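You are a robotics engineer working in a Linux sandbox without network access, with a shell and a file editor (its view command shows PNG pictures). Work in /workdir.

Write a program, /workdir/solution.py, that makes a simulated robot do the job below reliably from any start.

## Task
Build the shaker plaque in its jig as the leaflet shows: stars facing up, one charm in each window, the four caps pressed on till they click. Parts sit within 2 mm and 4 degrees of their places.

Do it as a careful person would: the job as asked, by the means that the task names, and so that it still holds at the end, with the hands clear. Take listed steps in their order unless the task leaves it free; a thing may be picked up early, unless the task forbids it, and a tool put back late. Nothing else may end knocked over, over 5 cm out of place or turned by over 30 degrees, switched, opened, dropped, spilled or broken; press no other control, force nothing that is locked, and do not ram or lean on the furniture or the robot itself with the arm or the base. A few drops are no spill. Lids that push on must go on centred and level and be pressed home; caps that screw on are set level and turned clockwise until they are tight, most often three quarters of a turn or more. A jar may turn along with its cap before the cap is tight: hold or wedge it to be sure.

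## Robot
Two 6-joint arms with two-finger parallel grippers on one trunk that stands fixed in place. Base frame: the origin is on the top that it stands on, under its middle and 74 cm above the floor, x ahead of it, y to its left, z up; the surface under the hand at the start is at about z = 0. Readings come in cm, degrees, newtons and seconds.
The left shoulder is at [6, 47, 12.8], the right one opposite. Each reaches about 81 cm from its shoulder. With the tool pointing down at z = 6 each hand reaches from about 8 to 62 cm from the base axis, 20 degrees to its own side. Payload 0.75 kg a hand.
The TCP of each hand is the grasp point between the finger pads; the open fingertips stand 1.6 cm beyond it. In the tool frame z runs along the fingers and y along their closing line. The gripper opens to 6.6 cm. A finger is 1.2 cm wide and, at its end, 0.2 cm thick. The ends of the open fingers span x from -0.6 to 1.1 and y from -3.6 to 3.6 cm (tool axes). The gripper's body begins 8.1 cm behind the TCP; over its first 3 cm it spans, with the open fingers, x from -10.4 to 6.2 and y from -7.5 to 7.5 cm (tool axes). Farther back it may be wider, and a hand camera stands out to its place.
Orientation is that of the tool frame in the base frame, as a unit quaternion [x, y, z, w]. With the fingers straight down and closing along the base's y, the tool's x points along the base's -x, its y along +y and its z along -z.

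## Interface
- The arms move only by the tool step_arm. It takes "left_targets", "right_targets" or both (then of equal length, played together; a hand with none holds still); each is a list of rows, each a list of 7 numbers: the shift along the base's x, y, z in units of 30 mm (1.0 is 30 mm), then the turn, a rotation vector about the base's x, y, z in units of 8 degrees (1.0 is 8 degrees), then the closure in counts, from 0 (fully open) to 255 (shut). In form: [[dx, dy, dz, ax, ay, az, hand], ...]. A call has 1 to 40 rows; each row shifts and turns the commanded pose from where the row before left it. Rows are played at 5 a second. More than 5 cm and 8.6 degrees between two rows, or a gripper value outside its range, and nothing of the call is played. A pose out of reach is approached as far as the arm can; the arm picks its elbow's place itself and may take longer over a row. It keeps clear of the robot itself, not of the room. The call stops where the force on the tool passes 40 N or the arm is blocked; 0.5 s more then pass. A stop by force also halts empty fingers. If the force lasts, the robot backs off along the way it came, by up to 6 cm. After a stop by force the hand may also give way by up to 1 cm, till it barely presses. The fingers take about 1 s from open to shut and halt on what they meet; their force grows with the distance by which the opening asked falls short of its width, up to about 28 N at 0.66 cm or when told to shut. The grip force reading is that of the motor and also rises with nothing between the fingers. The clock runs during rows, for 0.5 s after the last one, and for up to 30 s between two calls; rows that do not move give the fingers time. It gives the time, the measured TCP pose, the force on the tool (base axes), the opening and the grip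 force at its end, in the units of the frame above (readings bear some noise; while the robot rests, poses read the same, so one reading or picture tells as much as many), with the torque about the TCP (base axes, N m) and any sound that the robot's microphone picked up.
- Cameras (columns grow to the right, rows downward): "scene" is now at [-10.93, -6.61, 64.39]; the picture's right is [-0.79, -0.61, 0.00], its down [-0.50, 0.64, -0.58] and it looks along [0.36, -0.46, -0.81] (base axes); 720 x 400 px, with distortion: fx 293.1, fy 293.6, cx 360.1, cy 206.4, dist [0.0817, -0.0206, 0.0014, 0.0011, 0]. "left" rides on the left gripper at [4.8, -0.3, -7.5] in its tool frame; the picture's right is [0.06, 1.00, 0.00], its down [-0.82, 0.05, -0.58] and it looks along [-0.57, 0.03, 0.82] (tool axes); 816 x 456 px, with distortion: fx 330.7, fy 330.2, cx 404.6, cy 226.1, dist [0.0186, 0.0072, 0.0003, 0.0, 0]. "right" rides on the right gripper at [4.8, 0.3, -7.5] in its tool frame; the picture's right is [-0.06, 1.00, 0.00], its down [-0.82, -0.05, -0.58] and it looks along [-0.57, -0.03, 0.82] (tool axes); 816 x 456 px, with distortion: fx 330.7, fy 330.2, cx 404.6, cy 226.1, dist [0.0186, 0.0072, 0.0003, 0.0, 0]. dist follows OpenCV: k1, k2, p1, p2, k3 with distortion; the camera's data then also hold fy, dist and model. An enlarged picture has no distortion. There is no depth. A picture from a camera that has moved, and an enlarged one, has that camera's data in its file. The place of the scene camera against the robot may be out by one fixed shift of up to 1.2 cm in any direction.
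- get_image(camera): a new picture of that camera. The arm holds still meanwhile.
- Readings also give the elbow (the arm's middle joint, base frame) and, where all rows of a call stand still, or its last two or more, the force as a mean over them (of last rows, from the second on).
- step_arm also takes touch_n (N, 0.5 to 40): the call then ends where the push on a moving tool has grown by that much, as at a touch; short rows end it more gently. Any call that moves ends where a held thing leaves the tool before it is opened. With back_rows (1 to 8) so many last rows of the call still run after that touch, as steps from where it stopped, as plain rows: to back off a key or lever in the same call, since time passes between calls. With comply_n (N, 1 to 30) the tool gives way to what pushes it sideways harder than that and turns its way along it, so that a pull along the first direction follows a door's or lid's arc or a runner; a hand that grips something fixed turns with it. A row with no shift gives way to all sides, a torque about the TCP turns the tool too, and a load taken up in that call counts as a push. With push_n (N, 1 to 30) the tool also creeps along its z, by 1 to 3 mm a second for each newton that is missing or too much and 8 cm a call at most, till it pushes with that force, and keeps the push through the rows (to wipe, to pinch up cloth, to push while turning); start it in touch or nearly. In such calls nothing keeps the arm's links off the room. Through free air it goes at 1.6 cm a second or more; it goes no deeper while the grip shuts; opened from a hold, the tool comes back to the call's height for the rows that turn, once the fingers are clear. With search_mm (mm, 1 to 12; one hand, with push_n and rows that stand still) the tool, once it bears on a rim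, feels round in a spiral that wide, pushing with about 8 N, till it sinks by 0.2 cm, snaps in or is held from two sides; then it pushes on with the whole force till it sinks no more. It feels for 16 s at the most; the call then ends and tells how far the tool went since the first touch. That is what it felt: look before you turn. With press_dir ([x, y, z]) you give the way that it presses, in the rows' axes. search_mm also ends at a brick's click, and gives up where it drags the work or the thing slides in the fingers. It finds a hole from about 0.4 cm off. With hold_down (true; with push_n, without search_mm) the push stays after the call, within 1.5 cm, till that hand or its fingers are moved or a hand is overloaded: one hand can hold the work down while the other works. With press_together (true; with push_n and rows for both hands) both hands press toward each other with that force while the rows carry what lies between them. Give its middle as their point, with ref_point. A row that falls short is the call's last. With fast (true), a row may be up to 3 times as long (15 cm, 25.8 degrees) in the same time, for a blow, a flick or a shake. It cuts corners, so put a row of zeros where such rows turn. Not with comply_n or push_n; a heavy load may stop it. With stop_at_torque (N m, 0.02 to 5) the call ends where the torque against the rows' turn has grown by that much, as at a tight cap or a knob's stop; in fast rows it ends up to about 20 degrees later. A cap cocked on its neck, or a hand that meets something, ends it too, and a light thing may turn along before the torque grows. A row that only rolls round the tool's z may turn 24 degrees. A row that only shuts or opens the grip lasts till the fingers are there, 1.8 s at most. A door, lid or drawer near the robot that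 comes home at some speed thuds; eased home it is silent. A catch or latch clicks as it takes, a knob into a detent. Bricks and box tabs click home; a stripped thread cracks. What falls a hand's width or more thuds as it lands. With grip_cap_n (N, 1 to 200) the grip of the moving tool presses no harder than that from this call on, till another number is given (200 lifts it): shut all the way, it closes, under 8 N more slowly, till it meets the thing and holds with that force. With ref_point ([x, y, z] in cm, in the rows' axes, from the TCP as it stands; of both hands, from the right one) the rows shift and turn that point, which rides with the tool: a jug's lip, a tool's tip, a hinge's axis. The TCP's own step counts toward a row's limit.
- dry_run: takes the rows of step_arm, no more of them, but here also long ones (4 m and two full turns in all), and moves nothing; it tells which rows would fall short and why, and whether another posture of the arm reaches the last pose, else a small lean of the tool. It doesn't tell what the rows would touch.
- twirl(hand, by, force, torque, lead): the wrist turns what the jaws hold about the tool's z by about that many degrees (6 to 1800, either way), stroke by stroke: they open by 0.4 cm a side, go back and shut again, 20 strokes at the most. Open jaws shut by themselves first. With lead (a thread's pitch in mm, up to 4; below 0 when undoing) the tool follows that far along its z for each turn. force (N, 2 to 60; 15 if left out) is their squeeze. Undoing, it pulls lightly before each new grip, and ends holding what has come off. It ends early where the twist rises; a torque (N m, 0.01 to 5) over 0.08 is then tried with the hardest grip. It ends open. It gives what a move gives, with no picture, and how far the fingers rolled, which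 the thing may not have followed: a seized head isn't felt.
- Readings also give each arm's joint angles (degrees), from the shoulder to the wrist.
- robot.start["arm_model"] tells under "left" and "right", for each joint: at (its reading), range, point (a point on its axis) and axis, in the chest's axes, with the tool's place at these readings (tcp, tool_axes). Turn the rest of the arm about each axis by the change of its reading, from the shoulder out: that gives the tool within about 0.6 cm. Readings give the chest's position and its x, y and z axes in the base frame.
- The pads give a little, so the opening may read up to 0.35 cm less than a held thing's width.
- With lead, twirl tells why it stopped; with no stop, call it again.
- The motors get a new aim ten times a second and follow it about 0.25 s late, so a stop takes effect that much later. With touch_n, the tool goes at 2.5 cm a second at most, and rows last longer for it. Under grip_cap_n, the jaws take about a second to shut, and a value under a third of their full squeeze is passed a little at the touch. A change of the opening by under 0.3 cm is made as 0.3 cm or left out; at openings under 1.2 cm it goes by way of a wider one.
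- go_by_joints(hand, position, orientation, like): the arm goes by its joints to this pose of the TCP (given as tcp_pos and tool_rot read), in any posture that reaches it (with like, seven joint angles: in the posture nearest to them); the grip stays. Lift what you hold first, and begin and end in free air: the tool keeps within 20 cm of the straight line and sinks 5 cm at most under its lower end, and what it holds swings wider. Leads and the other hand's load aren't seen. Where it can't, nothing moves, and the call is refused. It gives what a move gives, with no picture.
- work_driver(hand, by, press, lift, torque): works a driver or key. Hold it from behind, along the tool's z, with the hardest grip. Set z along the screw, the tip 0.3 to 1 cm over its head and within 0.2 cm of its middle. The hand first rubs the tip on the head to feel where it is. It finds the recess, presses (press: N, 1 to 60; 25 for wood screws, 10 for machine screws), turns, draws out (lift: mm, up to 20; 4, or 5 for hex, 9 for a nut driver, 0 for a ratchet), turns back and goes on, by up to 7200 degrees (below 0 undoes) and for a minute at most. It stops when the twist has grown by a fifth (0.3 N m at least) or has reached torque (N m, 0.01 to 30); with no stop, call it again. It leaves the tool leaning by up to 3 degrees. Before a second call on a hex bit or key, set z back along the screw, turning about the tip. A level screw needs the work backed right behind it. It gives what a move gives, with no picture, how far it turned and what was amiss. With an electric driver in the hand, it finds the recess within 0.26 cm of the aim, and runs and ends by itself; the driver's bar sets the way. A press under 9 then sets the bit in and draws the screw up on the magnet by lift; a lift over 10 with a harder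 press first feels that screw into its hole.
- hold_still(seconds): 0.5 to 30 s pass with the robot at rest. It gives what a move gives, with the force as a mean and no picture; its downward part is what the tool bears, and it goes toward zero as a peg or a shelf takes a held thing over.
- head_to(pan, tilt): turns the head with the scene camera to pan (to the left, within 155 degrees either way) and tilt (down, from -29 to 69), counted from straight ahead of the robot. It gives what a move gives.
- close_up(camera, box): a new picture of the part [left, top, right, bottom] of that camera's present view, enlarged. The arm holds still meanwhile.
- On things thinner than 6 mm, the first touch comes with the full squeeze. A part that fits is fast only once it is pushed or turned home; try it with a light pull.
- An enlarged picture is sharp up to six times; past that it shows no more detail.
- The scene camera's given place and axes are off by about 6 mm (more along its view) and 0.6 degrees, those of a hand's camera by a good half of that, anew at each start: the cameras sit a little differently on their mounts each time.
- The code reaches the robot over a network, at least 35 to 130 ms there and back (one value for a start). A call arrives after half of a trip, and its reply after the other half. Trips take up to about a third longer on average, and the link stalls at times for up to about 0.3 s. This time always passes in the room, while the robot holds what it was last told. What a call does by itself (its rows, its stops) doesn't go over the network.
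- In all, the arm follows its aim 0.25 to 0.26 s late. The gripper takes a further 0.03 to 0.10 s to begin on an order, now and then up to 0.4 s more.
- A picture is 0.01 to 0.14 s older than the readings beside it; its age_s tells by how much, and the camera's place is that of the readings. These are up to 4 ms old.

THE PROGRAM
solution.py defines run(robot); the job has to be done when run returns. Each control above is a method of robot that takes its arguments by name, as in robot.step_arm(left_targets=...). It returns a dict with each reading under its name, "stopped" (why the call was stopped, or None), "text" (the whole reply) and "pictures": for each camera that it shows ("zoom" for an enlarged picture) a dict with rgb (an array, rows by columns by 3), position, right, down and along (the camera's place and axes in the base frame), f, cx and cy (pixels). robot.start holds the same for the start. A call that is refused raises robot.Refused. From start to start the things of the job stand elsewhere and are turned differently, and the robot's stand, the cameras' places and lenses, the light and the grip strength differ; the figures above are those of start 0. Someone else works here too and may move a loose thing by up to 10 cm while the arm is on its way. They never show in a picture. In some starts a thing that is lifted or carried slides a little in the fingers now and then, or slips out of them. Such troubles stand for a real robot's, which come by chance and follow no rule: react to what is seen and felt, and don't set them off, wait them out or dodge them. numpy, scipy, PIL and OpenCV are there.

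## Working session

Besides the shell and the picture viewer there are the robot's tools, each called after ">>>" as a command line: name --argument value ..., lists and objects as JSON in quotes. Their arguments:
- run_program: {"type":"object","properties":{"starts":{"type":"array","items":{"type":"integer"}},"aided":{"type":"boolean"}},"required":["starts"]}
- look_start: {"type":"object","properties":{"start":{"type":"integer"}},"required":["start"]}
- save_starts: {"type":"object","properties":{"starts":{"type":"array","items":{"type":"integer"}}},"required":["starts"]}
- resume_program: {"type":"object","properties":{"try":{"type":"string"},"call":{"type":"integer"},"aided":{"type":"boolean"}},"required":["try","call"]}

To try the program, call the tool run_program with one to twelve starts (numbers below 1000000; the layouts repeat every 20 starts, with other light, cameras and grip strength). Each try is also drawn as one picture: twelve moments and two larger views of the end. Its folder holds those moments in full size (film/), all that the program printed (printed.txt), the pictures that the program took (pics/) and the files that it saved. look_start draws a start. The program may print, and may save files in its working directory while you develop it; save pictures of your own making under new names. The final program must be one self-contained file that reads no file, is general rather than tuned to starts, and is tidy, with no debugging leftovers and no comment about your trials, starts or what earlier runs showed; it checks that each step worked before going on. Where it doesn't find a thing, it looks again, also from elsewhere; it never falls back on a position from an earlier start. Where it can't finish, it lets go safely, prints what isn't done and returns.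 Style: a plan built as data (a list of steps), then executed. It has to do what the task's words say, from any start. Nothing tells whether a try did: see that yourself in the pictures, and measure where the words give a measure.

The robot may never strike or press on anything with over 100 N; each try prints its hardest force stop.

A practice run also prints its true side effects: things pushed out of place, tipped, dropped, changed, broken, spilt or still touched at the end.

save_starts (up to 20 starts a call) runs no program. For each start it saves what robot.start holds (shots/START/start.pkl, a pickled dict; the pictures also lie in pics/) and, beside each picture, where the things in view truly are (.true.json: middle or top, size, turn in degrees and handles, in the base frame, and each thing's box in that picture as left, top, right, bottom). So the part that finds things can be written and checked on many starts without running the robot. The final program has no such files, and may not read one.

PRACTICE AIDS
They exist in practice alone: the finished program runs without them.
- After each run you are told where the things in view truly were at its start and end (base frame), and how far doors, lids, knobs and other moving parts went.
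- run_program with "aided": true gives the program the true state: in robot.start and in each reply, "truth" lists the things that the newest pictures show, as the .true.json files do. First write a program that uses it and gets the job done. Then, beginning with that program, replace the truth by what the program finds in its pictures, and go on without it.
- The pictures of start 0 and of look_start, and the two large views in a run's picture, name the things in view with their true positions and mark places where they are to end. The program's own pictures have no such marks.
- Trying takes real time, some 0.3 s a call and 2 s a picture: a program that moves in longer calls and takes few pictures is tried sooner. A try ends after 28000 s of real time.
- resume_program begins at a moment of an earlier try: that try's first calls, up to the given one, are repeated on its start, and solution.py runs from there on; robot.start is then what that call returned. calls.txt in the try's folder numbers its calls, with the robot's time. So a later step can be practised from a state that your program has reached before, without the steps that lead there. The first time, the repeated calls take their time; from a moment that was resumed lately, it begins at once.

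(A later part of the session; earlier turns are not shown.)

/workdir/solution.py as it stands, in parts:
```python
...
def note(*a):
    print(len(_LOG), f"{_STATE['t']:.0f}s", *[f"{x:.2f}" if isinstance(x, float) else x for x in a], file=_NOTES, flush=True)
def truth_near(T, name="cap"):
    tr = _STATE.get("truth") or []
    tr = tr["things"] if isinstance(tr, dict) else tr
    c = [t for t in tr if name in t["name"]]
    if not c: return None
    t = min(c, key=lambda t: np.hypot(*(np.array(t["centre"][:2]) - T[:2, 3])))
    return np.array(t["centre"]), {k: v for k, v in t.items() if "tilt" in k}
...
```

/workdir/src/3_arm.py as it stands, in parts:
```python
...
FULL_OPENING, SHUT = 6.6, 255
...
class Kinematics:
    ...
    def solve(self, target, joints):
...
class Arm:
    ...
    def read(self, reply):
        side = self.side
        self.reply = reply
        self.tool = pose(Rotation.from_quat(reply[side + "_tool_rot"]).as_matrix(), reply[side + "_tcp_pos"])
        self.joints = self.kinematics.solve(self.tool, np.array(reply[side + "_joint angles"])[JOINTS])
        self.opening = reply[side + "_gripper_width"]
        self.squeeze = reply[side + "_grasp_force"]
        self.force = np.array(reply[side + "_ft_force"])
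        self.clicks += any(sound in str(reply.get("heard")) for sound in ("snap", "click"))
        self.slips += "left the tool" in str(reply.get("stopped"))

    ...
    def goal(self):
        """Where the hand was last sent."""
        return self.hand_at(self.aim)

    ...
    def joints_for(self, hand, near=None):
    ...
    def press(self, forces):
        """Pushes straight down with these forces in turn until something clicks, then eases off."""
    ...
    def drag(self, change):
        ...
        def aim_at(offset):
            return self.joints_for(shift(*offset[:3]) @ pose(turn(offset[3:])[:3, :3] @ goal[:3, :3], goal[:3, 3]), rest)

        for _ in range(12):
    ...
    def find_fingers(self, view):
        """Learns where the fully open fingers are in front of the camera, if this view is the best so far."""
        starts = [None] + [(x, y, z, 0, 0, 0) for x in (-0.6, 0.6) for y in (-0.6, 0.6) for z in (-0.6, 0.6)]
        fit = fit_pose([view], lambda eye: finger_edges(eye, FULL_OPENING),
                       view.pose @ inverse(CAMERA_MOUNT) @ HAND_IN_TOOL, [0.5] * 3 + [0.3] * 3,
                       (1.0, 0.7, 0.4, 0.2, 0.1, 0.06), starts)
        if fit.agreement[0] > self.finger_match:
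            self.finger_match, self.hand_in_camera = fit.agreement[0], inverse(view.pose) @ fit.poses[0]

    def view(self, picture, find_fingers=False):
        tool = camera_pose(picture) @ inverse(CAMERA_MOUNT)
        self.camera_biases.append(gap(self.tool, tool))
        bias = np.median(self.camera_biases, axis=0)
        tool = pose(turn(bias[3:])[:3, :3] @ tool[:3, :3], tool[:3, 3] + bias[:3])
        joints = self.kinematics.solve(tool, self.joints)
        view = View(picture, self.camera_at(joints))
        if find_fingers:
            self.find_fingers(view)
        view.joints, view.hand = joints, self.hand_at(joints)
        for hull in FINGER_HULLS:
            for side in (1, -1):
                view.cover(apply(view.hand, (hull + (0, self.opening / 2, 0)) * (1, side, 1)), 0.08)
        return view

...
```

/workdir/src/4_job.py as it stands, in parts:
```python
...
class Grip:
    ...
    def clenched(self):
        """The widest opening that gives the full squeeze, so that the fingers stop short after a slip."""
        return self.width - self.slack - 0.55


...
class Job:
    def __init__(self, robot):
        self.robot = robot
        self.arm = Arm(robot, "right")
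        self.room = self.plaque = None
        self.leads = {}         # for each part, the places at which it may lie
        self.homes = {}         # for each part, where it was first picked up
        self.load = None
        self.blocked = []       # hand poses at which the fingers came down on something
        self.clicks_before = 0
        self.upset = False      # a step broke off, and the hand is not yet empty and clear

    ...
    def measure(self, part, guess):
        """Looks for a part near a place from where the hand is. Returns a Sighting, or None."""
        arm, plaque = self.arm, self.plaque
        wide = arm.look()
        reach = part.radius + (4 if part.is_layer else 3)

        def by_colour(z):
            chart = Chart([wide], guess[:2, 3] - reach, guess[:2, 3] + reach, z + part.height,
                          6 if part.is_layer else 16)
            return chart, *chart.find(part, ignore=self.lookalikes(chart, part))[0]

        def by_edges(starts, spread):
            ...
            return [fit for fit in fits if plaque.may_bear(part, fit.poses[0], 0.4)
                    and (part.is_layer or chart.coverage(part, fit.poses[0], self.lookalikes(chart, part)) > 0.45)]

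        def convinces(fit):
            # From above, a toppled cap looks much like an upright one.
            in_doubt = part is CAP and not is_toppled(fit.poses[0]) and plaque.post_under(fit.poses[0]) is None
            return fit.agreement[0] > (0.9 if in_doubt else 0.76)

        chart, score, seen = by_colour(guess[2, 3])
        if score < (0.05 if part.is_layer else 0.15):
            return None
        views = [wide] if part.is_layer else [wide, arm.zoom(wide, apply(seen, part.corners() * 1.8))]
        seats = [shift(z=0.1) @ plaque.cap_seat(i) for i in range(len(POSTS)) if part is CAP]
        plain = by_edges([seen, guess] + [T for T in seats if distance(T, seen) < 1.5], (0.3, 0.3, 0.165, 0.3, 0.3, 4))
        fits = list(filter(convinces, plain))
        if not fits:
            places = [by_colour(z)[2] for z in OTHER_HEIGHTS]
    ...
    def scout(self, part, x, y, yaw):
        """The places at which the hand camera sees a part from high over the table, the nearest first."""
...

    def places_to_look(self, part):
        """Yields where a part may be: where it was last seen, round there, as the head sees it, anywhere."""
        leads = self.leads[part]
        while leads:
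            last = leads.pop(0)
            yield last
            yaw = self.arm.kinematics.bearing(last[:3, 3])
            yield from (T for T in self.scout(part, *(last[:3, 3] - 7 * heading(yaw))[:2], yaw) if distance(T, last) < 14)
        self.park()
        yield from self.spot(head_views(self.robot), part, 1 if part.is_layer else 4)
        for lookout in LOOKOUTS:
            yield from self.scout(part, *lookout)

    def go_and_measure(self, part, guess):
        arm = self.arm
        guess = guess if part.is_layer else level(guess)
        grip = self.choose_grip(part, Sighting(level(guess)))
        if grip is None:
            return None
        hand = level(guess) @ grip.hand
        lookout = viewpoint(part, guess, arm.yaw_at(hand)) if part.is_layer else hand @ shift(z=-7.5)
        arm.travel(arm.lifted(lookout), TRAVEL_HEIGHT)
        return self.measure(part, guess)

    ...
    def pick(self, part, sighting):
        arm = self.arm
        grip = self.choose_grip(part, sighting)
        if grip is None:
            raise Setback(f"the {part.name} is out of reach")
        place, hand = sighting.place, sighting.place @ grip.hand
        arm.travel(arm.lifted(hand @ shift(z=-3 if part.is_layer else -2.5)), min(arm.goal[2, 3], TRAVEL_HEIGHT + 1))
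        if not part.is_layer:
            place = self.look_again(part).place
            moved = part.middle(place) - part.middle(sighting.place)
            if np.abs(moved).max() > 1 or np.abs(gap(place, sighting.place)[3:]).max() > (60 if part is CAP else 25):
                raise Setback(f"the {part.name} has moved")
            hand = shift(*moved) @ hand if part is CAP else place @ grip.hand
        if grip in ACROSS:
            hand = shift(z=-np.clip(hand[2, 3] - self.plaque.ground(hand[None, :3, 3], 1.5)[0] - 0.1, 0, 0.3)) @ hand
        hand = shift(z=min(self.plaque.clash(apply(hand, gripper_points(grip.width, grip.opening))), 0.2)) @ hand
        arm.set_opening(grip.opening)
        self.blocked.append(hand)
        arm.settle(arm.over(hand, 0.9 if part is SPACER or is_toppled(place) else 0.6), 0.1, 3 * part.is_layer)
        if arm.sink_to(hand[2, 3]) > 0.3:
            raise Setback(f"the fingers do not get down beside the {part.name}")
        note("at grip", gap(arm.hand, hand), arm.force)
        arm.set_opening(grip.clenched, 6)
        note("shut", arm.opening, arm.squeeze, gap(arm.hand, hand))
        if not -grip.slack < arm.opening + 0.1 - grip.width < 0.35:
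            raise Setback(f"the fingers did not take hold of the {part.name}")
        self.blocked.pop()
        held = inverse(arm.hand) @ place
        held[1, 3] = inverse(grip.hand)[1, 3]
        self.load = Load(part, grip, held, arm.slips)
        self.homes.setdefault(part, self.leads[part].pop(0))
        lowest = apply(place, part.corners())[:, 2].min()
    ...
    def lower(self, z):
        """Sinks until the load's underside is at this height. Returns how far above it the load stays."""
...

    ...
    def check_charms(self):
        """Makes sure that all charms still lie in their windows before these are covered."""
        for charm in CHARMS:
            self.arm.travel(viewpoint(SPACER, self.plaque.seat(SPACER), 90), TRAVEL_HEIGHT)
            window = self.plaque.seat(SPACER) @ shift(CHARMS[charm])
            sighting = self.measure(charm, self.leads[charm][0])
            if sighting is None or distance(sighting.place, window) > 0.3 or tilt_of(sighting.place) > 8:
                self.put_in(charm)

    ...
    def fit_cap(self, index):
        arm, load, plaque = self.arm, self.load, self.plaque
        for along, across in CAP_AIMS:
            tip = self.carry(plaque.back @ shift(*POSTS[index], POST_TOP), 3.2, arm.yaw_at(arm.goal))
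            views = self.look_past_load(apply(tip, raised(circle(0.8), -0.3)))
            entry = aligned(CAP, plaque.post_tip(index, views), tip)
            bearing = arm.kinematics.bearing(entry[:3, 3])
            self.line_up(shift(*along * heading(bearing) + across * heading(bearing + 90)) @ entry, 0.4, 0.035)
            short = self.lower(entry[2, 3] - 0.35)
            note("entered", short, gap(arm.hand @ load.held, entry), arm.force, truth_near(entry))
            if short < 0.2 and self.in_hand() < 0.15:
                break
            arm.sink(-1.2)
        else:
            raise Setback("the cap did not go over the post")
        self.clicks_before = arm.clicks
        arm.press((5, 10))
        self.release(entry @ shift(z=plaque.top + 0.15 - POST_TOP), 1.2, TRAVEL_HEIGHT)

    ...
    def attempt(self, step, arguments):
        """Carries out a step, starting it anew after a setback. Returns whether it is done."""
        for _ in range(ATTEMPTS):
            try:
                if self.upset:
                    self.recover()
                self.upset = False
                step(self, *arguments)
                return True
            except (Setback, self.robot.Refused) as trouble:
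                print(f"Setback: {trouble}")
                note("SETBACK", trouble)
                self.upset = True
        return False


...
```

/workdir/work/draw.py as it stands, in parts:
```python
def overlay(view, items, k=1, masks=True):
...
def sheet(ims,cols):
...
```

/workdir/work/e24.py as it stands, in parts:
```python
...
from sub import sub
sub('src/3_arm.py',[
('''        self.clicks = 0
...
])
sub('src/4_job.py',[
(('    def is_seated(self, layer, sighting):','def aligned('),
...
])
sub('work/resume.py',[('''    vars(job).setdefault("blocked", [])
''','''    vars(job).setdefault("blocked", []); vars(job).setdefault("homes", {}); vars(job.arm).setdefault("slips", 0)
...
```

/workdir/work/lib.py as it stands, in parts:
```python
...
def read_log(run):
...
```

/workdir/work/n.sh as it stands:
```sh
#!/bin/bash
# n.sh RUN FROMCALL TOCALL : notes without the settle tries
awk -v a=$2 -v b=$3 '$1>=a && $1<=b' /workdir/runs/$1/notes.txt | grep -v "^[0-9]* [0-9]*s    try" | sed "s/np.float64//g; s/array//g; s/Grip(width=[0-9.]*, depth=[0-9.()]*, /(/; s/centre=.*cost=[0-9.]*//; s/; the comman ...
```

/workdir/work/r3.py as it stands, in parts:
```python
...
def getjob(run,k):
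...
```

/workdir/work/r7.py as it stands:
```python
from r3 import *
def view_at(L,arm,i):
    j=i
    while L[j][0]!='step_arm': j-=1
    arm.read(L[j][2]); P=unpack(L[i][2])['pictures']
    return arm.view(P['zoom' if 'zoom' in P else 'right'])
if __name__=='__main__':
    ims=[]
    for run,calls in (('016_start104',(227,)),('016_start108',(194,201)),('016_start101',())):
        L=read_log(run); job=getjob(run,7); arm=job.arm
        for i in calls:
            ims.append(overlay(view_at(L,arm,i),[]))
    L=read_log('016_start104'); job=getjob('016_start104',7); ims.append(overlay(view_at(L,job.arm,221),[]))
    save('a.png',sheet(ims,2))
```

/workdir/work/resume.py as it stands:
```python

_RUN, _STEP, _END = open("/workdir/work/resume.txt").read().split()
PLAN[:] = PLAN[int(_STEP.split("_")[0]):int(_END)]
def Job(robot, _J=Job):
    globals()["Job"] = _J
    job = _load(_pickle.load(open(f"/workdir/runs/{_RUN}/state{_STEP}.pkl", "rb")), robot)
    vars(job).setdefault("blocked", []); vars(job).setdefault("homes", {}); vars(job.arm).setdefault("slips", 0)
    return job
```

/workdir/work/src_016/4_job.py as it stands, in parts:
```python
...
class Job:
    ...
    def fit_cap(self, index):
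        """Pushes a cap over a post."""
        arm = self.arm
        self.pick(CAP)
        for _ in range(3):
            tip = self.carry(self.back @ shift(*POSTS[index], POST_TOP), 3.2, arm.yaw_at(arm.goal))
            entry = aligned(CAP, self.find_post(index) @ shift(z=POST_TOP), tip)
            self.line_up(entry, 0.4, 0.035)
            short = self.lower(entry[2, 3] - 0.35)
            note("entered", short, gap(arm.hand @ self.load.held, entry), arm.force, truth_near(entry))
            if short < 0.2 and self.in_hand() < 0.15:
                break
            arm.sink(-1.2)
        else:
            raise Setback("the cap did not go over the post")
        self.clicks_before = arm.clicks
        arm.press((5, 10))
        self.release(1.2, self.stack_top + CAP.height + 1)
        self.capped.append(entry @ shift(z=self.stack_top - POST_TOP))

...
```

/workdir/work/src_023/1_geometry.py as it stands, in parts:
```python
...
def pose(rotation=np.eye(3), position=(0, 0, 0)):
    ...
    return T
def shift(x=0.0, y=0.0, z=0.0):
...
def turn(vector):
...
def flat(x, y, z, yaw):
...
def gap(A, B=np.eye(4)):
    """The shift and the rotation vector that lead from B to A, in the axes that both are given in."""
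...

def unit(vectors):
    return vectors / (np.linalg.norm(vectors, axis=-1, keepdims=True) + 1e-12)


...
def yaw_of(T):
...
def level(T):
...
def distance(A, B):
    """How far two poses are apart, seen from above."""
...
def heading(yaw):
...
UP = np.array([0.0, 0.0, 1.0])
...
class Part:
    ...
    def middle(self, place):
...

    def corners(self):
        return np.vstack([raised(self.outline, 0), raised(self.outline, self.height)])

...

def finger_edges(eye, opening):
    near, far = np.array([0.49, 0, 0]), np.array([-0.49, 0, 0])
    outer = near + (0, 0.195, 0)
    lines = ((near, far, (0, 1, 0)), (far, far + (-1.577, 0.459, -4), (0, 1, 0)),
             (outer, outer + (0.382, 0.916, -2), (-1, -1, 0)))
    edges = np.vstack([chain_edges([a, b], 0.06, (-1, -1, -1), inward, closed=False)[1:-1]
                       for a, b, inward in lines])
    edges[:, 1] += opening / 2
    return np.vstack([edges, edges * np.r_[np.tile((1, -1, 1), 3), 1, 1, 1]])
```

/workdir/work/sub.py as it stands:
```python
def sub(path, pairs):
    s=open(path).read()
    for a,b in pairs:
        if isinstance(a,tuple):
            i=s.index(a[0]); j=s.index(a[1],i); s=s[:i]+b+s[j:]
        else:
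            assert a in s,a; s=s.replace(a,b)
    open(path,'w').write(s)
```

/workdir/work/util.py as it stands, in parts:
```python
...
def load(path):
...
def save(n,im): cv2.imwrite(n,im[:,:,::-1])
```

```bash
cd /workdir; grep -n "SETBACK\|=====" runs/024_start1004/notes.txt | sed -n 11,50p | cut -c1-110; echo; grep -h "shut" runs/024_start60/notes.txt | cut -c1-80
```

```text
156:232 350s ===== 10 lay teal front frame t 350.30
177:265 401s ===== 11 cap_post 0 t 401.20
191:288 436s SETBACK injected slip
192:291 441s ===== 11 cap_post 0 t 440.80
234:364 571s ===== 12 cap_post 1 t 571.30
247:387 600s SETBACK injected slip
248:390 604s ===== 12 cap_post 1 t 604.10
255:398 614s SETBACK the cap has moved
256:401 620s ===== 12 cap_post 1 t 620.40
279:438 674s SETBACK the cap did not stay on the post
280:440 681s ===== 12 cap_post 1 t 680.70
290:455 705s ===== 13 cap_post 2 t 705.10
306:481 748s SETBACK injected slip
307:484 753s ===== 13 cap_post 2 t 753.40
313:492 764s SETBACK the cap is not where it should be
314:495 771s ===== 13 cap_post 2 t 770.90
323:509 794s SETBACK the cap is not where it should be
324:512 801s ===== 13 cap_post 2 t 801.00
333:526 825s SETBACK the cap is not where it should be
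334:529 831s ===== 13 cap_post 2 t 830.80
343:543 855s SETBACK the cap is not where it should be
344:546 861s ===== 13 cap_post 2 t 861.10
353:560 885s SETBACK the cap is not where it should be
354:563 890s ===== 13 cap_post 2 t 890.50
363:577 914s SETBACK the cap is not where it should be
364:580 920s ===== 13 cap_post 2 t 920.30
439:712 1169s ===== 14 cap_post 3 t 1169.00
457:740 1220s SETBACK injected slip
458:743 1225s ===== 14 cap_post 3 t 1225.30

36 63s shut 4.90 27.90 [-0.1  -0.09 -0.21 -0.39  0.13  0.2 ]
70 116s shut 4.67 27.60 [-0.08  0.04 -0.08  0.14  0.37  0.08]
106 168s shut 2.20 27.60 [-0.1   0.06 -0.18  0.12  0.29 -0.38]
139 221s shut 1.94 27.80 [ 0.05 -0.12 -0.22 -0.35  0.06  0.09]
181 291s shut 2.17 27.10 [-0.04 -0.06 -0.09 -0.32 -0.13  0.18]
224 354s shut 4.90 28.10 [-0.09  0.05 -0.01  0.1   0.13  0.11]
260 411s shut 4.90 27.90 [ 0.01  0.01 -0.08  0.17  0.28 -0.21]
294 463s shut 1.37 20.30 [-0.14 -0.03 -0.14 -0.16  0.2  -0.06]
345 550s shut 1.37 20.50 [-0.05 -0.13 -0.08 -0.16  0.24  0.15]
393 622s shut 1.37 19.60 [ 0.02 -0.15 -0.2  -0.25  0.45 -0.09]
449 722s shut 1.37 20.50 [-0.06 -0.13 -0.11 -0.38  0.2  -0.  ]
```

```bash
cd /workdir && grep -n "=====\|SOUND\| cap \|press" runs/024_start56/notes.txt | sed -n '/cap_post 0/,$p' | grep -v "spot\|measure\|in hand" | sed "s/array//g" | cut -c1-130
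```

```text
194:292 484s ===== 11 cap_post 0 t 483.50
214:325 534s    press 5 [ 25.99 -16.59   4.16] [ 1.  -0.2  3.7] 0
215:326 535s    press 10 [ 25.99 -16.59   4.13] [ 0.8  1.2 12.2] 0
216:328 539s SOUND snap
220:338 558s    press 8 [ 25.99 -16.61   5.47] [-1.8 -2.  12.6] 1
221:339 560s    press 14 [ 25.99 -16.6    5.46] [-2.4 -1.2 17.7] 1
222:340 561s    press 19 [ 25.99 -16.6    5.46] [-1.9 -1.  22.7] 1
223:341 562s    press 23 [ 26.01 -16.6    5.45] [-1.9  0.3 27.5] 1
224:344 568s cap 1 (([ 26.2, -16.4,   4.8]), {'tilt': 0})
225:344 568s ===== 12 cap_post 1 t 567.60
244:375 613s    press 5 [ 29.23 -16.77   4.24] [1.3 2.5 5.2] 1
245:376 614s    press 10 [ 29.24 -16.77   4.22] [ 1.4  0.8 11.3] 1
249:388 637s    press 8 [ 29.32 -16.61   5.45] [ 2.   1.  11.6] 1
250:389 638s    press 14 [ 29.32 -16.62   5.44] [-0.3 -0.4 18.6] 1
251:390 640s SOUND snap
252:390 640s    press 19 [ 29.35 -16.58   5.33] [ 3.   2.7 22.3] 2
253:393 646s cap 1 (([ 29.4, -16.4,   4.7]), {'tilt': 0})
254:393 646s ===== 13 cap_post 2 t 645.50
277:429 708s    press 5 [ 26.09 -30.44   4.28] [2.9 1.9 1.4] 2
278:430 709s    press 10 [ 26.08 -30.44   4.24] [1.9 1.3 9.8] 2
282:442 734s    press 8 [ 26.14 -30.41   5.43] [ 1.1 -0.8 11.9] 2
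283:443 735s    press 14 [ 26.14 -30.41   5.41] [ 1.5 -0.5 17.4] 2
284:444 736s    press 19 [ 26.14 -30.4    5.4 ] [ 0.8 -1.  20.2] 2
285:445 737s SOUND snap
286:445 737s    press 23 [ 26.14 -30.39   5.31] [ 2.8  1.8 18.5] 3
287:448 743s cap 1 (([ 26.2, -30.2,   4.7]), {'tilt': 0})
288:448 743s ===== 14 cap_post 3 t 742.90
308:481 800s    press 5 [ 29.1  -30.38   4.29] [-1.8  0.2 10.9] 3
309:482 801s    press 10 [ 29.11 -30.38   4.28] [ 0.4  1.7 12.9] 3
313:494 826s SOUND snap
314:494 826s    press 8 [ 29.23 -30.56   5.35] [ 1.2  1.6 10.3] 4
315:497 831s cap 1 (([ 29.4, -30.2,   4.7]), {'tilt': 0})
```

```bash
cd /workdir && cat > work/q13.py <<'EOF'
import glob,re,sys,collections
for run in sorted(sum((glob.glob(f'runs/{r}_start*') for r in sys.argv[1:]),[])):
    try: L=open(run+'/notes.txt').read().splitlines()
    except: continue
    out=[]; phase=''
    for i,l in enumerate(L):
        if 'entered' in l: phase='grip'
        if ' measure ' in l: phase='top'
        if 'SOUND snap' in l:
            c=l.split()[0]; nx=L[i+1] if i+1<len(L) else ''
            m=re.match(rf'{c} \S+\s+press (\d+)',nx)
            out.append(f"{phase}{m.group(1) if m else 'X'}")
        m=re.search(r' cap \d+ \(array\(\[.*,\s*([\d.]+)\]\)',l)
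        if m and m.group(1)!='4.7': out.append('z='+m.group(1))
    print(run[5:],' '.join(out))
EOF
python work/q13.py 021 022 023 024; work/n.sh 024_start1004 484 530 150
```

```text
021_start1006 
021_start22 
022_start1004 top19
022_start1006 top19 top19 top19 top14
022_start1007 top14 top14 top14 top35
022_start1012 top14 top14 top23 top19
022_start1018 top19
022_start25 top14 grip10 top19 top19
023_start41 top14 top14 top23 top23
023_start42 
023_start44 top8 top23 top23 topX
023_start47 top23 top23 top35 top19
023_start48 grip10 top14 top19 top23
023_start49 top14 top14 top19 top23
023_start50 top14 top14 top19 top19
023_start51 top23 top19 top23 top14
023_start53 top14 top14 top27 top14
023_start55 top14 top19 top23 top14
023_start56 gripX z=4.8 top23 gripX z=4.8 top23
023_start59 top19 top19 top19 top19
024_start1004 top19 top19 top19 top19
024_start1009 top14 top14 top19 top23
024_start1018 top19 top23 top23 top14
024_start42 top19 top19 top23 top19
024_start56 gripX z=4.8 top19 top23 top8
024_start60 top19 top14 top27 top27
024_start61 top19 top23 top19 top19
024_start63 top19 top14 top19 top23
024_start65 top14 top19 top23 top19
024_start66 top14 top19 top19 top19
484 753s ===== 13 cap_post 2 t 753.40
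485 753s grip 30.33 0.00 1.44 cost 6.56 clash 0
488 755s measure cap 0.66 [0.98] 67 [ 28.6 -28.5 5.03] 0.38 168.89
488 755s truth (([ 27.1, -28.1, 4.3]), {'tilt': 169})
489 755s grip -78.72 20.00 1.70 cost 803.35 clash 0
492 764s truth (([ 27.1, -28.1, 4.3]), {'tilt': 169})
492 764s SETBACK the cap is not where it should be
495 771s ===== 13 cap_post 2 t 770.90
496 771s grip 45.72 0.00 1.44 cost 6.43 clash 0
499 777s truth (([ 27.1, -28.1, 4.3]), {'tilt': 169})
501 782s spot cap [(0.74, [30.2, -27.2], 0), (0.61, [40.0, 8.0], 0), (0.55, [41.2, 10.9], 0)]
502 782s grip 45.00 0.00 1.44 cost 5.85 clash 3.85
505 785s measure cap 0.62 [0.99] 66 [ 28.61 -28.45 4.95] -1.33 169.01
505 785s truth (([ 27.1, -28.1, 4.3]), {'tilt': 169})
506 785s grip -79.32 10.00 1.70 cost 824.74 clash 0
509 794s truth (([ 27.1, -28.1, 4.3]), {'tilt': 169})
509 794s SETBACK the cap is not where it should be
512 801s ===== 13 cap_post 2 t 801.00
513 801s grip 45.38 0.00 1.44 cost 6.02 clash 0
516 807s truth (([ 27.1, -28.1, 4.3]), {'tilt': 169})
518 812s spot cap [(0.74, [30.2, -27.4], 0), (0.6, [40.0, 7.9], 0), (0.55, [41.1, 10.9], 0)]
519 812s grip 45.00 0.00 1.44 cost 6.03 clash 3.85
522 815s measure cap 0.62 [1.] 63 [ 28.6 -28.45 4.96] -0.83 169.06
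522 815s truth (([ 27.1, -28.1, 4.3]), {'tilt': 169})
523 815s grip -79.39 10.00 1.70 cost 825.13 clash 0
526 825s truth (([ 27.1, -28.1, 4.3]), {'tilt': 169})
526 825s SETBACK the cap is not where it should be
529 831s ===== 13 cap_post 2 t 830.80
530 831s grip 45.37 0.00 1.44 cost 6.01 clash 0
```

```bash
cd /workdir && work/n.sh 024_start1004 577 712 130 | grep -v "press\|truth" | head -48; cat work/q2.py | head -20; cat work/r3.py | head -20
```

```text
577 914s SETBACK the cap is not where it should be
580 920s ===== 13 cap_post 2 t 920.30
581 920s grip 45.38 0.00 1.44 cost 6.00 clash 0
586 931s spot cap [(0.73, [30.2, -27.2], 0), (0.59, [40.0, 7.9], 0), (0.54, [41.1, 10.8], 0)]
587 931s grip 45.00 0.00 1.44 cost 5.85 clash 3.85
590 934s measure cap 0.60 [0.93] 66 [ 28.68 -28.41 4.61] 0.56 171.66
591 934s grip 70.10 0.00 1.70 cost 1007.77 clash 0.24
594 940s measure cap 0.56 [0.99] 7 [ 28.62 -28.5 4.94] -0.87 169.33
598 954s at grip [ 0.01 0.04 -0. 0.12 -0.04 0.07] [-0.6 -0.6 0.7]
599 956s shut 1.32 31.70 [ 0.02 0.02 -0.01 0.05 0.06 0.16]
601 958s set down [17.5 -3.75 0.93] 60.00 48.00 140.88
612 985s grip 75.00 0.00 1.44 cost 0.10 clash 0
615 989s measure cap 0.86 [0.99] 12 [17.24 -4.58 1.28] -10.81 141.44
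616 989s grip 63.69 30.00 1.70 cost 512.06 clash 0
619 994s measure cap 0.82 [0.99] 1 [17.2 -4.55 1.39] -9.33 141.41
624 1007s at grip [ 0.02 -0.07 0.02 -0.01 0.17 -0.13] [-0.7 -3.2 -0.4]
625 1010s shut 1.34 32.00 [ 0.02 -0.12 -0.11 -0.38 0.34 -0.13]
627 1012s set down [17.5 -3.75 0.67] 60.00 48.00 62.92
636 1034s grip 75.00 0.00 1.44 cost 0.10 clash 0
639 1038s measure cap 0.80 [1.] 12 [16.96 -4.22 0.67] -27.76 89.87
640 1038s grip 62.16 20.00 1.70 cost 224.69 clash 0
643 1042s measure cap 0.76 [1.] 1 [16.91 -4.18 0.76] -27.82 89.86
650 1062s at grip [-0.05 -0.01 0.07 0.17 0.02 -0.06] [-0.1 -1.3 0.5]
651 1064s shut 1.34 30.70 [-0.04 -0.1 -0.03 -0.31 0.16 0.02]
653 1067s set down [17.5 -3.75 0.57] 60.00 48.00 21.52
662 1088s grip 75.00 0.00 1.44 cost 0.10 clash 0
665 1092s measure cap 0.84 [1.] 1 [17.08 -4.6 0.01] 0.60 0.03
666 1092s grip 75.00 0.00 1.44 cost 0.34 clash 0
669 1094s measure cap 0.84 [0.98] 2 [17.09 -4.62 0.01] 0.40 0.02
675 1110s at grip [ 0.01 -0.03 0.06 0.19 -0.07 0.13] [-0.8 -1.6 0.9]
676 1112s shut 1.34 31.90 [ 0.02 -0.18 -0.19 -0.38 -0.08 -0.03]
681 1119s in hand cap [0.99] [-0.01 0.02 0.01 -0.03 0.18 0. ] 1.34
683 1119s seated [0.87] [ 0.06 -0.16 -0.06 0.03 -0.07 -0.31]
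683 1119s post [0.98] [-0.02 0.05 0. -0. -0. 0. ]
689 1133s in hand cap [0.91] [ 0. 0. -0.01 0. -0.02 -0. ] 1.34
691 1136s entered -0.03 [-0.02 -0.01 -0.38 -0.34 0.4 0.1 ] [2.3 1.8 1.2] (([ 26.2, -30.2, 4.9]), {'tilt': 0})
693 1136s in hand cap [1.] [ 0. -0.01 0.01 -0.02 -0.21 0. ] 1.34
701 1148s measure cap 0.73 [0.92] 3 [ 27.78 -30.75 4.24] 0.57 0.07
709 1164s SOUND snap
712 1169s cap 1 (([ 26.3, -30.2, 4.7]), {'tilt': 0})
712 1169s ===== 14 cap_post 3 t 1169.00
from r7 import *
run='023_start42'; L=read_log(run); job=getjob(run,9); arm=job.arm
last={}
for i in range(219,300):
    n,k,r=L[i]; tr=r.get('truth')
    if tr:
        tr=tr['things'] if isinstance(tr,dict) else tr
        out=[]
        for t in tr:
            if any(w in t['name'] for w in('charm','starry','spacer','plaque back','pane')):
                c=(tuple(t['centre']),t.get('tilt'))
                if last.get(t['name'])!=c: out.append((t['name'].split()[1],c)); last[t['name']]=c
        if out: print(i,n,r.get('right_gripper_width'),out)
for i in (228,229,230,231): print(i,L[i][0],L[i][2]['right_gripper_width'],L[i][2]['right_grasp_force'],L[i][2]['right_tcp_pos'],L[i][2].get('heard'))
ims=[]
for i in (240,260,270,279):
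    ims.append(cv2.resize(overlay(view_at(L,arm,i),[],masks=False),(612,342),interpolation=cv2.INTER_AREA))
save('a.png',sheet(ims,2))
L=read_log('023_start56'); print(L[311][1], L[311][2]['text'][:600])
from lib import *
import lib
VERBOSE[0]=False
def getjob(run,k):
    ns=dict(vars(lib)); src=open('/workdir/work/dev.py').read()
    a=src.index('def _load'); b=src.index('def _wrap'); ns['_PARTS']={p.name:p for p in (JIG,)+tuple(GRIPS)}
    exec(src[a:b],ns); return ns['_load'](pickle.load(open(f'/workdir/runs/{run}/state{k}.pkl','rb')),None)
if __name__=='__main__':
  for run in ('015_start101','015_start102','015_start117'):
    L=read_log(run); job=getjob(run,10); arm=job.arm
    N=[l.split() for l in open(f'/workdir/runs/{run}/notes.txt')]
    idx=None
    for l in N:
        if len(l)>4 and l[2]=='=====': idx=int(l[5]) if l[4]=='fit_cap' else None; seen=[]
        if idx is None or len(l)<4: continue
        if l[2]=='refine' or (l[2:4]==['in','hand'] and len(seen)==1):
            i=int(l[0]); j=i
            while L[j][0]!='step_arm': j-=1
            arm.read(L[j][2])
            V=[arm.view(unpack(L[m][2])['pictures'][c]) for m,c in ((i-1,'right'),(i,'zoom'))]
```

```bash
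cd /workdir && cat work/q10.py | head -40; cat > work/q14.py <<'EOF'
from r7 import *
run='024_start1004'; L=read_log(run); job=getjob(run,'13_484'); arm=job.arm
print([(i,L[i][0]) for i in range(486,500)])
ims=[]
for i in (487,488,491,492,498,499):
    if L[i][0] in('get_image','close_up'): ims.append(cv2.resize(overlay(view_at(L,arm,i),[],masks=False),(612,342),interpolation=cv2.INTER_AREA))
save('a.png',sheet(ims,2))
EOF
cd work && python q14.py; ls -la a.png
```

```text
from r7 import *
import time,sys
_cov=Chart.coverage
for run in sys.argv[1:]:
    L=read_log(run); N=open(f'/workdir/runs/{run}/notes.txt').read().splitlines()
    prev=None
    for l in N:
        w=l.split()
        if '=====' in l:
            k=int(w[3]); f=f'{k}_{w[0]}'
            job=getjob(run,f if os.path.exists(f'/workdir/runs/{run}/state{f}.pkl') else k); arm=job.arm; prev=None
        if 'shut' in l or 'spot' in l: prev=None
        m=re.match(r'(\d+) \d+s measure (cap|star charm|heart charm|disc charm) ([\d.-]+) \[([\d. ]+)\] \d+ \[(.*?)\] (\S+) (\S+)',l)
        if not m or (m[2]!='cap' and int(m[1])%3): continue
        part={p.name:p for p in GRIPS}[m[2]]; i=int(m[1]); p=np.array(m[5].split(),float)
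        g=prev if prev is not None and part is CAP else flat(p[0],p[1],job.plaque.ground(p[None])[0] if part is CAP else p[2],float(m[6]))
        if g[2,3]==POST_TOP: g[2,3]=4.15
        wv=view_at(L,arm,i-1); z=view_at(L,arm,i); arm.look=lambda: wv; arm.zoom=lambda *a: z
        t=time.time(); s=job.measure(part,g); t=time.time()-t
        tr=L[i-1][2].get('truth') or L[i][2].get('truth'); tr=tr['things'] if isinstance(tr,dict) else tr
        c=[x for x in tr if (m[2] if part is not CAP else 'press cap') in x['name']]
        q=part.middle(s.place) if s else p
        c=min(c,key=lambda x:np.hypot(*(np.array(x['centre'][:2])-q[:2]))) if c else None
        tt=c and c.get('tilt',0); d=c and np.array(c['centre'])-q
        cov=s and s.chart.coverage(part,s.place,job.lookalikes(s.chart,part))
        ok=s and abs(tilt_of(s.place)-tt)<15 and abs(d[2])<0.35 and np.hypot(*d[:2])<2
        print('ok ' if ok else 'BAD' if s else 'none',run,i,part.name[:5],'old',m[3],m[4],m[7],'| new',s and f'cov {cov:.2f} tilt {tilt_of(s.place):.0f}','truth',tt,d,f'{t:.1f}s',flush=True)
        prev=s.place if s and prev is None else None
[(486, 'step_arm'), (487, 'get_image'), (488, 'close_up'), (489, 'dry_run'), (490, 'step_arm'), (491, 'get_image'), (492, 'close_up'), (493, 'step_arm'), (494, 'step_arm'), (495, 'step_arm'), (496, 'dry_run'), (497, 'step_arm'), (498, 'get_image'), (499, 'close_up')]
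-rw-r--r-- 1 agent agent 1662172 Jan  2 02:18 a.png
```

View /workdir/work/a.png

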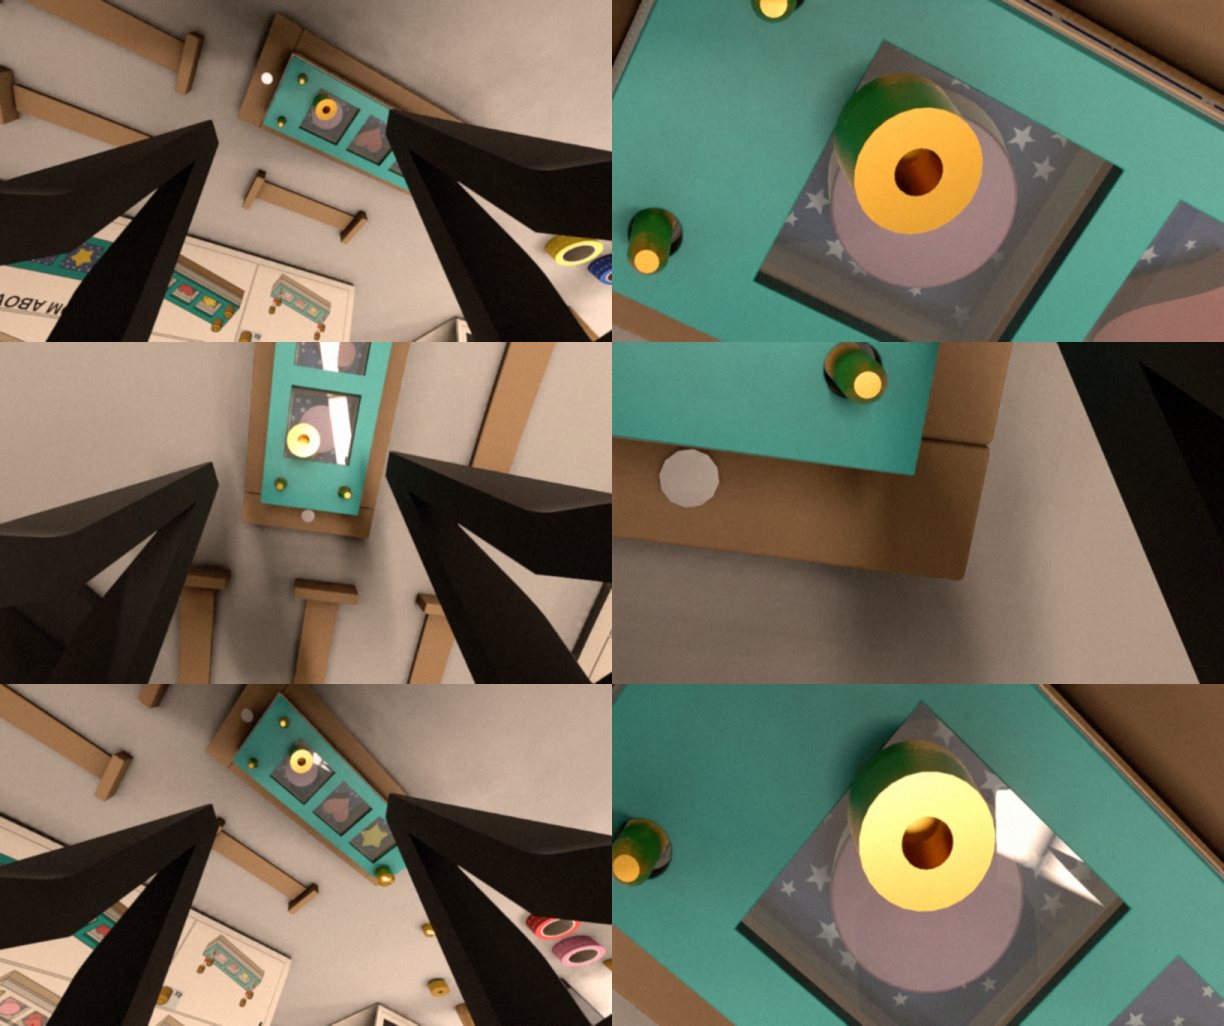

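```bash
cd /workdir && cat > work/e25.py <<'EOF'
import sys; sys.path.insert(0,'work')
from sub import sub
sub('src/1_geometry.py',[
('''    def corners(self):''','''    def righted(self, place):
        """The level pose that has the same middle."""
        return flat(*self.middle(place) - self.height / 2 * UP, yaw_of(place))

    def corners(self):'''),
])
sub('src/4_job.py',[
('''        """The widest opening that gives the full squeeze, so that the fingers stop short after a slip."""
        return self.width - self.slack - 0.55
''','''        """The opening to ask for. Wide grips stop short, so as not to rake over the plaque after a slip."""
        return self.width - 0.9 if self.width > 2 else 0.0
'''),
('by_colour(guess[2, 3])','by_colour(part.righted(guess)[2, 3])'),
('guess = guess if part.is_layer else level(guess)','guess = guess if part.is_layer else part.righted(guess)'),
('''        place, hand = sighting.place, sighting.place @ grip.hand
''','''        place, hand = sighting.place, sighting.place @ grip.hand
        self.failed_grips.append(hand)
'''),
('''        self.blocked.append(hand)
''',''),
('self.blocked = []       # hand poses at which the fingers came down on something','self.failed_grips = []  # hand poses at which no part was got hold of'),
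('self.blocked','self.failed_grips'),
('''        arm.press((5, 10))
''','''        self.lower(plaque.top + 0.25)
'''),
])
sub('work/resume.py',[('setdefault("blocked", [])','setdefault("failed_grips", [])')])
EOF
python work/e25.py && echo "024_start56 11 15" > work/resume.txt && ./build.sh dev resume
```

```text
1894 lines
```

>>> resume_program --try "024_start56" --call 292 --aided true

```text
start 56: the program ran to its end; ended at 842 s after 201 calls; force stops 0; side effects: none; picture: runs/025_start56/film.png
truly, at the start (base frame, cm): starry backing board middle [38.9, -23.2, 1.6], turned -90.0 degrees; thick spacer frame middle [20.9, -43.8, 1.9], turned -90.0 degrees; clear pane middle [29.6, -44.1, 1.6], turned -93.0 degrees; teal front frame middle [38.9, -43.8, 1.6], turned -90.0 degrees; yellow star charm middle [6.6, -17.7, 0.5], turned 141.0 degrees; red heart charm middle [20.5, -13.1, 0.5], turned -84.0 degrees; pink disc charm middle [34.8, -0.6, 0.5], turned -67.0 degrees; brass press cap middle [35.6, -12.0, 0.7], turned -136.0 degrees; brass press cap middle [32.8, -32.1, 0.7], turned 71.0 degrees; brass press cap middle [6.7, -12.6, 0.7], turned 145.0 degrees; brass press cap middle [17.4, -18.5, 0.7], turned 66.0 degrees; keeper bar middle [38.9, 49.7, 0.5], turned -90.0 degrees; orange dotty washi roll middle [29.9, 44.3, 0.8], turned 127.0 degrees; plaque back middle [27.9, -23.2, 2.8], turned -90.0 degrees; washi stand leaflet middle [58.3, 29.8, 13.3], turned -90.0 degrees; iron stand base middle [28.9, 29.7, 5.1], turned -90.0 degrees
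truly, at the end (base frame, cm): starry backing board middle [27.9, -23.3, 2.2], turned -90.0 degrees; thick spacer frame middle [27.9, -23.2, 2.8], turned -90.0 degrees; clear pane middle [27.9, -23.4, 3.5], turned -90.0 degrees; teal front frame middle [27.9, -23.2, 3.8], turned -90.0 degrees; yellow star charm middle [27.7, -19.3, 2.8], turned 126.0 degrees; red heart charm middle [27.9, -23.1, 2.8], turned -90.0 degrees; pink disc charm middle [27.9, -27.2, 2.8], turned -67.0 degrees; brass press cap middle [26.2, -16.4, 4.7], turned -136.0 degrees; brass press cap middle [29.4, -30.2, 4.7], turned 72.0 degrees; brass press cap middle [26.2, -30.2, 4.7], turned 142.0 degrees; brass press cap middle [29.4, -16.4, 4.7], turned 65.0 degrees; keeper bar middle [38.9, 49.7, 0.5], turned -90.0 degrees; orange dotty washi roll middle [29.9, 44.3, 0.8], turned 127.0 degrees; teal dotty washi roll middle [29.9, 52.2, 0.8], turned -122.0 degrees; washi stand leaflet middle [58.3, 29.8, 13.3], turned -90.0 degrees; green dotty washi roll middle [21.9, 44.3, 0.8], turned -159.0 degrees
The plaque is built.
```

```bash
cd /workdir && python work/q13.py 025; grep "press \|SOUND" runs/025_start56/notes.txt | cut -c1-100; grep -n "disc charm is not" -B6 runs/024_start61/notes.txt | cut -c1-130; grep -h "clenched" src/4_job.py
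```

```text
025_start56 top14 top19 top23 top19
42 551s    press 8 [ 25.98 -16.64   5.44] [-0.8 -1.5 12.2] 0
43 552s SOUND snap
43 552s    press 14 [ 26.02 -16.65   5.35] [-0.2 -0.9 18.2] 1
91 634s    press 8 [ 29.27 -16.56   5.44] [-0.1  0.1 13.4] 1
92 635s    press 14 [ 29.26 -16.53   5.43] [ 0.4  0.2 18.1] 1
93 637s SOUND snap
93 637s    press 19 [ 29.27 -16.55   5.34] [ 1.7  2.1 19.8] 2
137 708s    press 8 [ 26.04 -30.41   5.43] [ 0.3 -0.1  9.5] 2
138 709s    press 14 [ 26.03 -30.41   5.42] [ 0.4  0.  15.8] 2
139 711s    press 19 [ 26.   -30.4    5.42] [-0.3  0.1 20. ] 2
140 712s SOUND snap
140 712s    press 23 [ 26.01 -30.41   5.33] [ 0.5  0.7 21.2] 3
195 830s    press 8 [ 29.21 -30.4    5.45] [1.6 2.  7.1] 3
196 831s    press 14 [ 29.2  -30.4    5.43] [ 0.9  0.8 14.6] 3
197 832s SOUND snap
197 832s    press 19 [ 29.22 -30.38   5.33] [ 1.4  2.9 18.6] 4
123-181 311s placed [ 0.05  0.04  0.03  0.11  0.14 -0.28] (array([ 28. , -23.1,   2.8]), {'tilt': 0})
124-181 311s ===== 7 put_in disc charm t 311.20
125-182 311s grip 45.00 0.00 2.30 cost 0.96 clash 0
126-185 316s measure disc charm 0.94 [1.] 2 [42.77 -8.77 -0.01] -0.10 0.05
127-186 316s grip 45.00 0.00 2.30 cost 1.13 clash 0
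128-188 318s    truth (array([50.1, -8.7,  0.5]), {'tilt': 0})
129:188 318s SETBACK the disc charm is not where it should be
    def clenched(self):
        arm.set_opening(grip.clenched, 6)
```

```bash
cd /workdir && cat > work/q15.py <<'EOF'
import glob,re,sys,numpy as np
fin=[]
for run in sorted(sum((glob.glob(f'runs/{r}_start*') for r in sys.argv[1:]),[])):
    L=open(run+'/notes.txt').read().splitlines(); out=[]; cur=[]
    for l in L+['=====']:
        if '=====' in l:
            if cur: out.append('>'.join(cur)); fin.append(float(cur[-1].split('/')[0]))
            cur=[]
        m=re.search(r'placed \[(.*?)\]',l)
        if m:
            v=np.array(m[1].split(),float); cur.append(f'{np.hypot(*v[:2]):.2f}/{v[5]:.0f}')
    print(run[5:],' | '.join(out))
print(np.percentile(fin,[25,50,75,90,100]))
EOF
python work/q15.py 023 024
```

```text
023_start41 0.08/-0 | 0.05/0 | 0.06/-0
023_start42 0.03/-1 | 0.05/0 | 0.04/-0
023_start44 0.08/-0 | 0.10/-0 | 0.09/-0
023_start47 0.05/1 | 0.08/-0 | 0.08/-0
023_start48 0.03/1 | 0.11/0 | 0.05/-0
023_start49 0.03/1 | 0.05/-0 | 0.04/-0
023_start50 0.08/-0 | 0.02/-0 | 0.03/-0
023_start51 0.09/-1 | 0.08/0 | 0.12/-0
023_start53 0.14/0 | 0.03/-0 | 0.06/-0
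023_start55 0.09/1 | 0.06/0 | 0.06/-0
023_start56 0.02/-1 | 0.04/0 | 0.05/-0
023_start59 0.04/1 | 0.05/1 | 0.11/-0
024_start1004 0.02/1 | 0.01/0 | 0.15/0
024_start1009 0.05/0 | 0.10/0 | 0.05/-0
024_start1018 0.05/0 | 0.11/-0 | 0.07/-0
024_start42 0.08/-0 | 0.03/0 | 0.09/-0
024_start56 0.06/0 | 0.09/-0 | 0.04/-0
024_start60 0.04/-1 | 0.04/-0 | 0.04/-0
024_start61 0.07/-1 | 0.06/-0 | 0.07/-0
024_start63 0.04/0 | 0.11/-0 | 0.18/-0>0.16/-0>0.15/-0
024_start65 0.06/0 | 0.04/-0 | 0.04/-0
024_start66 0.11/-0 | 0.08/0 | 0.09/-0
[0.04   0.06   0.0875 0.11   0.15  ]
```

```bash
cd /workdir && cat > final.sh <<'EOF'
#!/bin/bash
cd /workdir
python - <<'PY'
import glob,re,ast,collections
s='\n\n'.join(open(f).read().rstrip('\n')+'\n' for f in sorted(glob.glob('src/[0-9]_*.py')))
s=''.join(l for l in s.splitlines(True) if not re.match(r'\s*(if .*: )?note\(',l))
assert 'note(' not in s and 'truth' not in s
open('solution.py','w').write(s); t=ast.parse(s); print(len(s.splitlines()),'lines')
for i,l in enumerate(s.splitlines(),1):
    if len(l)>120: print('long',i,len(l))
words=collections.Counter(re.findall(r'[A-Za-z_]\w*',s))
names=set()
for n in ast.walk(t):
    if isinstance(n,(ast.FunctionDef,ast.ClassDef)): names.add(n.name)
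    if isinstance(n,ast.Name) and isinstance(n.ctx,ast.Store): names.add(n.id)
    if isinstance(n,ast.Attribute) and isinstance(n.ctx,ast.Store): names.add(n.attr)
print('used once:',[n for n in names if words[n]==1])
for f in ast.walk(t):
    if isinstance(f,ast.FunctionDef):
        st={n.id for n in ast.walk(f) if isinstance(n,ast.Name) and isinstance(n.ctx,ast.Store)}|{a.arg for a in f.args.args}
        ld={n.id for n in ast.walk(f) if isinstance(n,ast.Name) and isinstance(n.ctx,ast.Load)}
        if st-ld-{'_','self'}: print('unused local',f.name,st-ld-{'_','self'})
PY
EOF
chmod +x final.sh && ./final.sh
```

```text
1790 lines
long 949 121
long 1358 122
used once: ['squeeze']
unused local finger_edges {'eye'}
unused local fit_cap {'load'}
```

```bash
cd /workdir && sed -n '949p;1358p' solution.py; cat > work/e26.py <<'EOF'
import sys; sys.path.insert(0,'work')
from sub import sub
sub('src/1_geometry.py',[
('def finger_edges(eye, opening):','def finger_edges(opening):'),
])
sub('src/3_arm.py',[
('finger_edges(eye, FULL_OPENING)','finger_edges(FULL_OPENING)'),
('''        self.squeeze = reply[side + "_grasp_force"]
''',''),
('''            return self.joints_for(shift(*offset[:3]) @ pose(turn(offset[3:])[:3, :3] @ goal[:3, :3], goal[:3, 3]), rest)
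''','''            return self.joints_for(displaced(goal, offset), rest)
'''),
('''        bias = np.median(self.camera_biases, axis=0)
        tool = pose(turn(bias[3:])[:3, :3] @ tool[:3, :3], tool[:3, 3] + bias[:3])
        joints = self.kinematics.solve(tool, self.joints)
''','''        joints = self.kinematics.solve(displaced(tool, np.median(self.camera_biases, axis=0)), self.joints)
'''),
])
sub('src/1_geometry.py',[
('''def unit(vectors):''','''def displaced(T, six):
    """The pose that lies this gap away from T."""
    return pose(turn(six[3:])[:3, :3] @ T[:3, :3], T[:3, 3] + six[:3])


def unit(vectors):'''),
])
sub('src/4_job.py',[
('arm.squeeze','arm.reply["right_grasp_force"]'),
('''        arm, load, plaque = self.arm, self.load, self.plaque
        for along''','''        arm, plaque = self.arm, self.plaque
        for along'''),
('gap(arm.hand @ load.held, entry), arm.force, truth_near(entry))','gap(arm.hand @ self.load.held, entry), arm.force, truth_near(entry))'),
('''            yield from (T for T in self.scout(part, *(last[:3, 3] - 7 * heading(yaw))[:2], yaw) if distance(T, last) < 14)
''','''            x, y, _ = last[:3, 3] - 7 * heading(yaw)
            yield from (place for place in self.scout(part, x, y, yaw) if distance(place, last) < 14)
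'''),
('''        except (Setback, self.robot.Refused) as trouble:''','''        except (Setback, self.robot.Refused) as trouble:'''),
])
EOF
python work/e26.py && ./final.sh
```

```text
            return self.joints_for(shift(*offset[:3]) @ pose(turn(offset[3:])[:3, :3] @ goal[:3, :3], goal[:3, 3]), rest)
            yield from (T for T in self.scout(part, *(last[:3, 3] - 7 * heading(yaw))[:2], yaw) if distance(T, last) < 14)
1793 lines
used once: []
```

```bash
cd /workdir && cat > work/e27.py <<'EOF'
import sys; sys.path.insert(0,'work')
from sub import sub
sub('src/4_job.py',[
('sighting = self.measure(charm, self.leads[charm][0])','sighting = self.measure(charm, window)'),
('except (Setback, self.robot.Refused) as trouble:','except (Setback, self.robot.Refused, np.linalg.LinAlgError) as trouble:'),
])
EOF
python work/e27.py && ./final.sh && cp solution.py work/final_026.py
```

```text
1793 lines
used once: []
```

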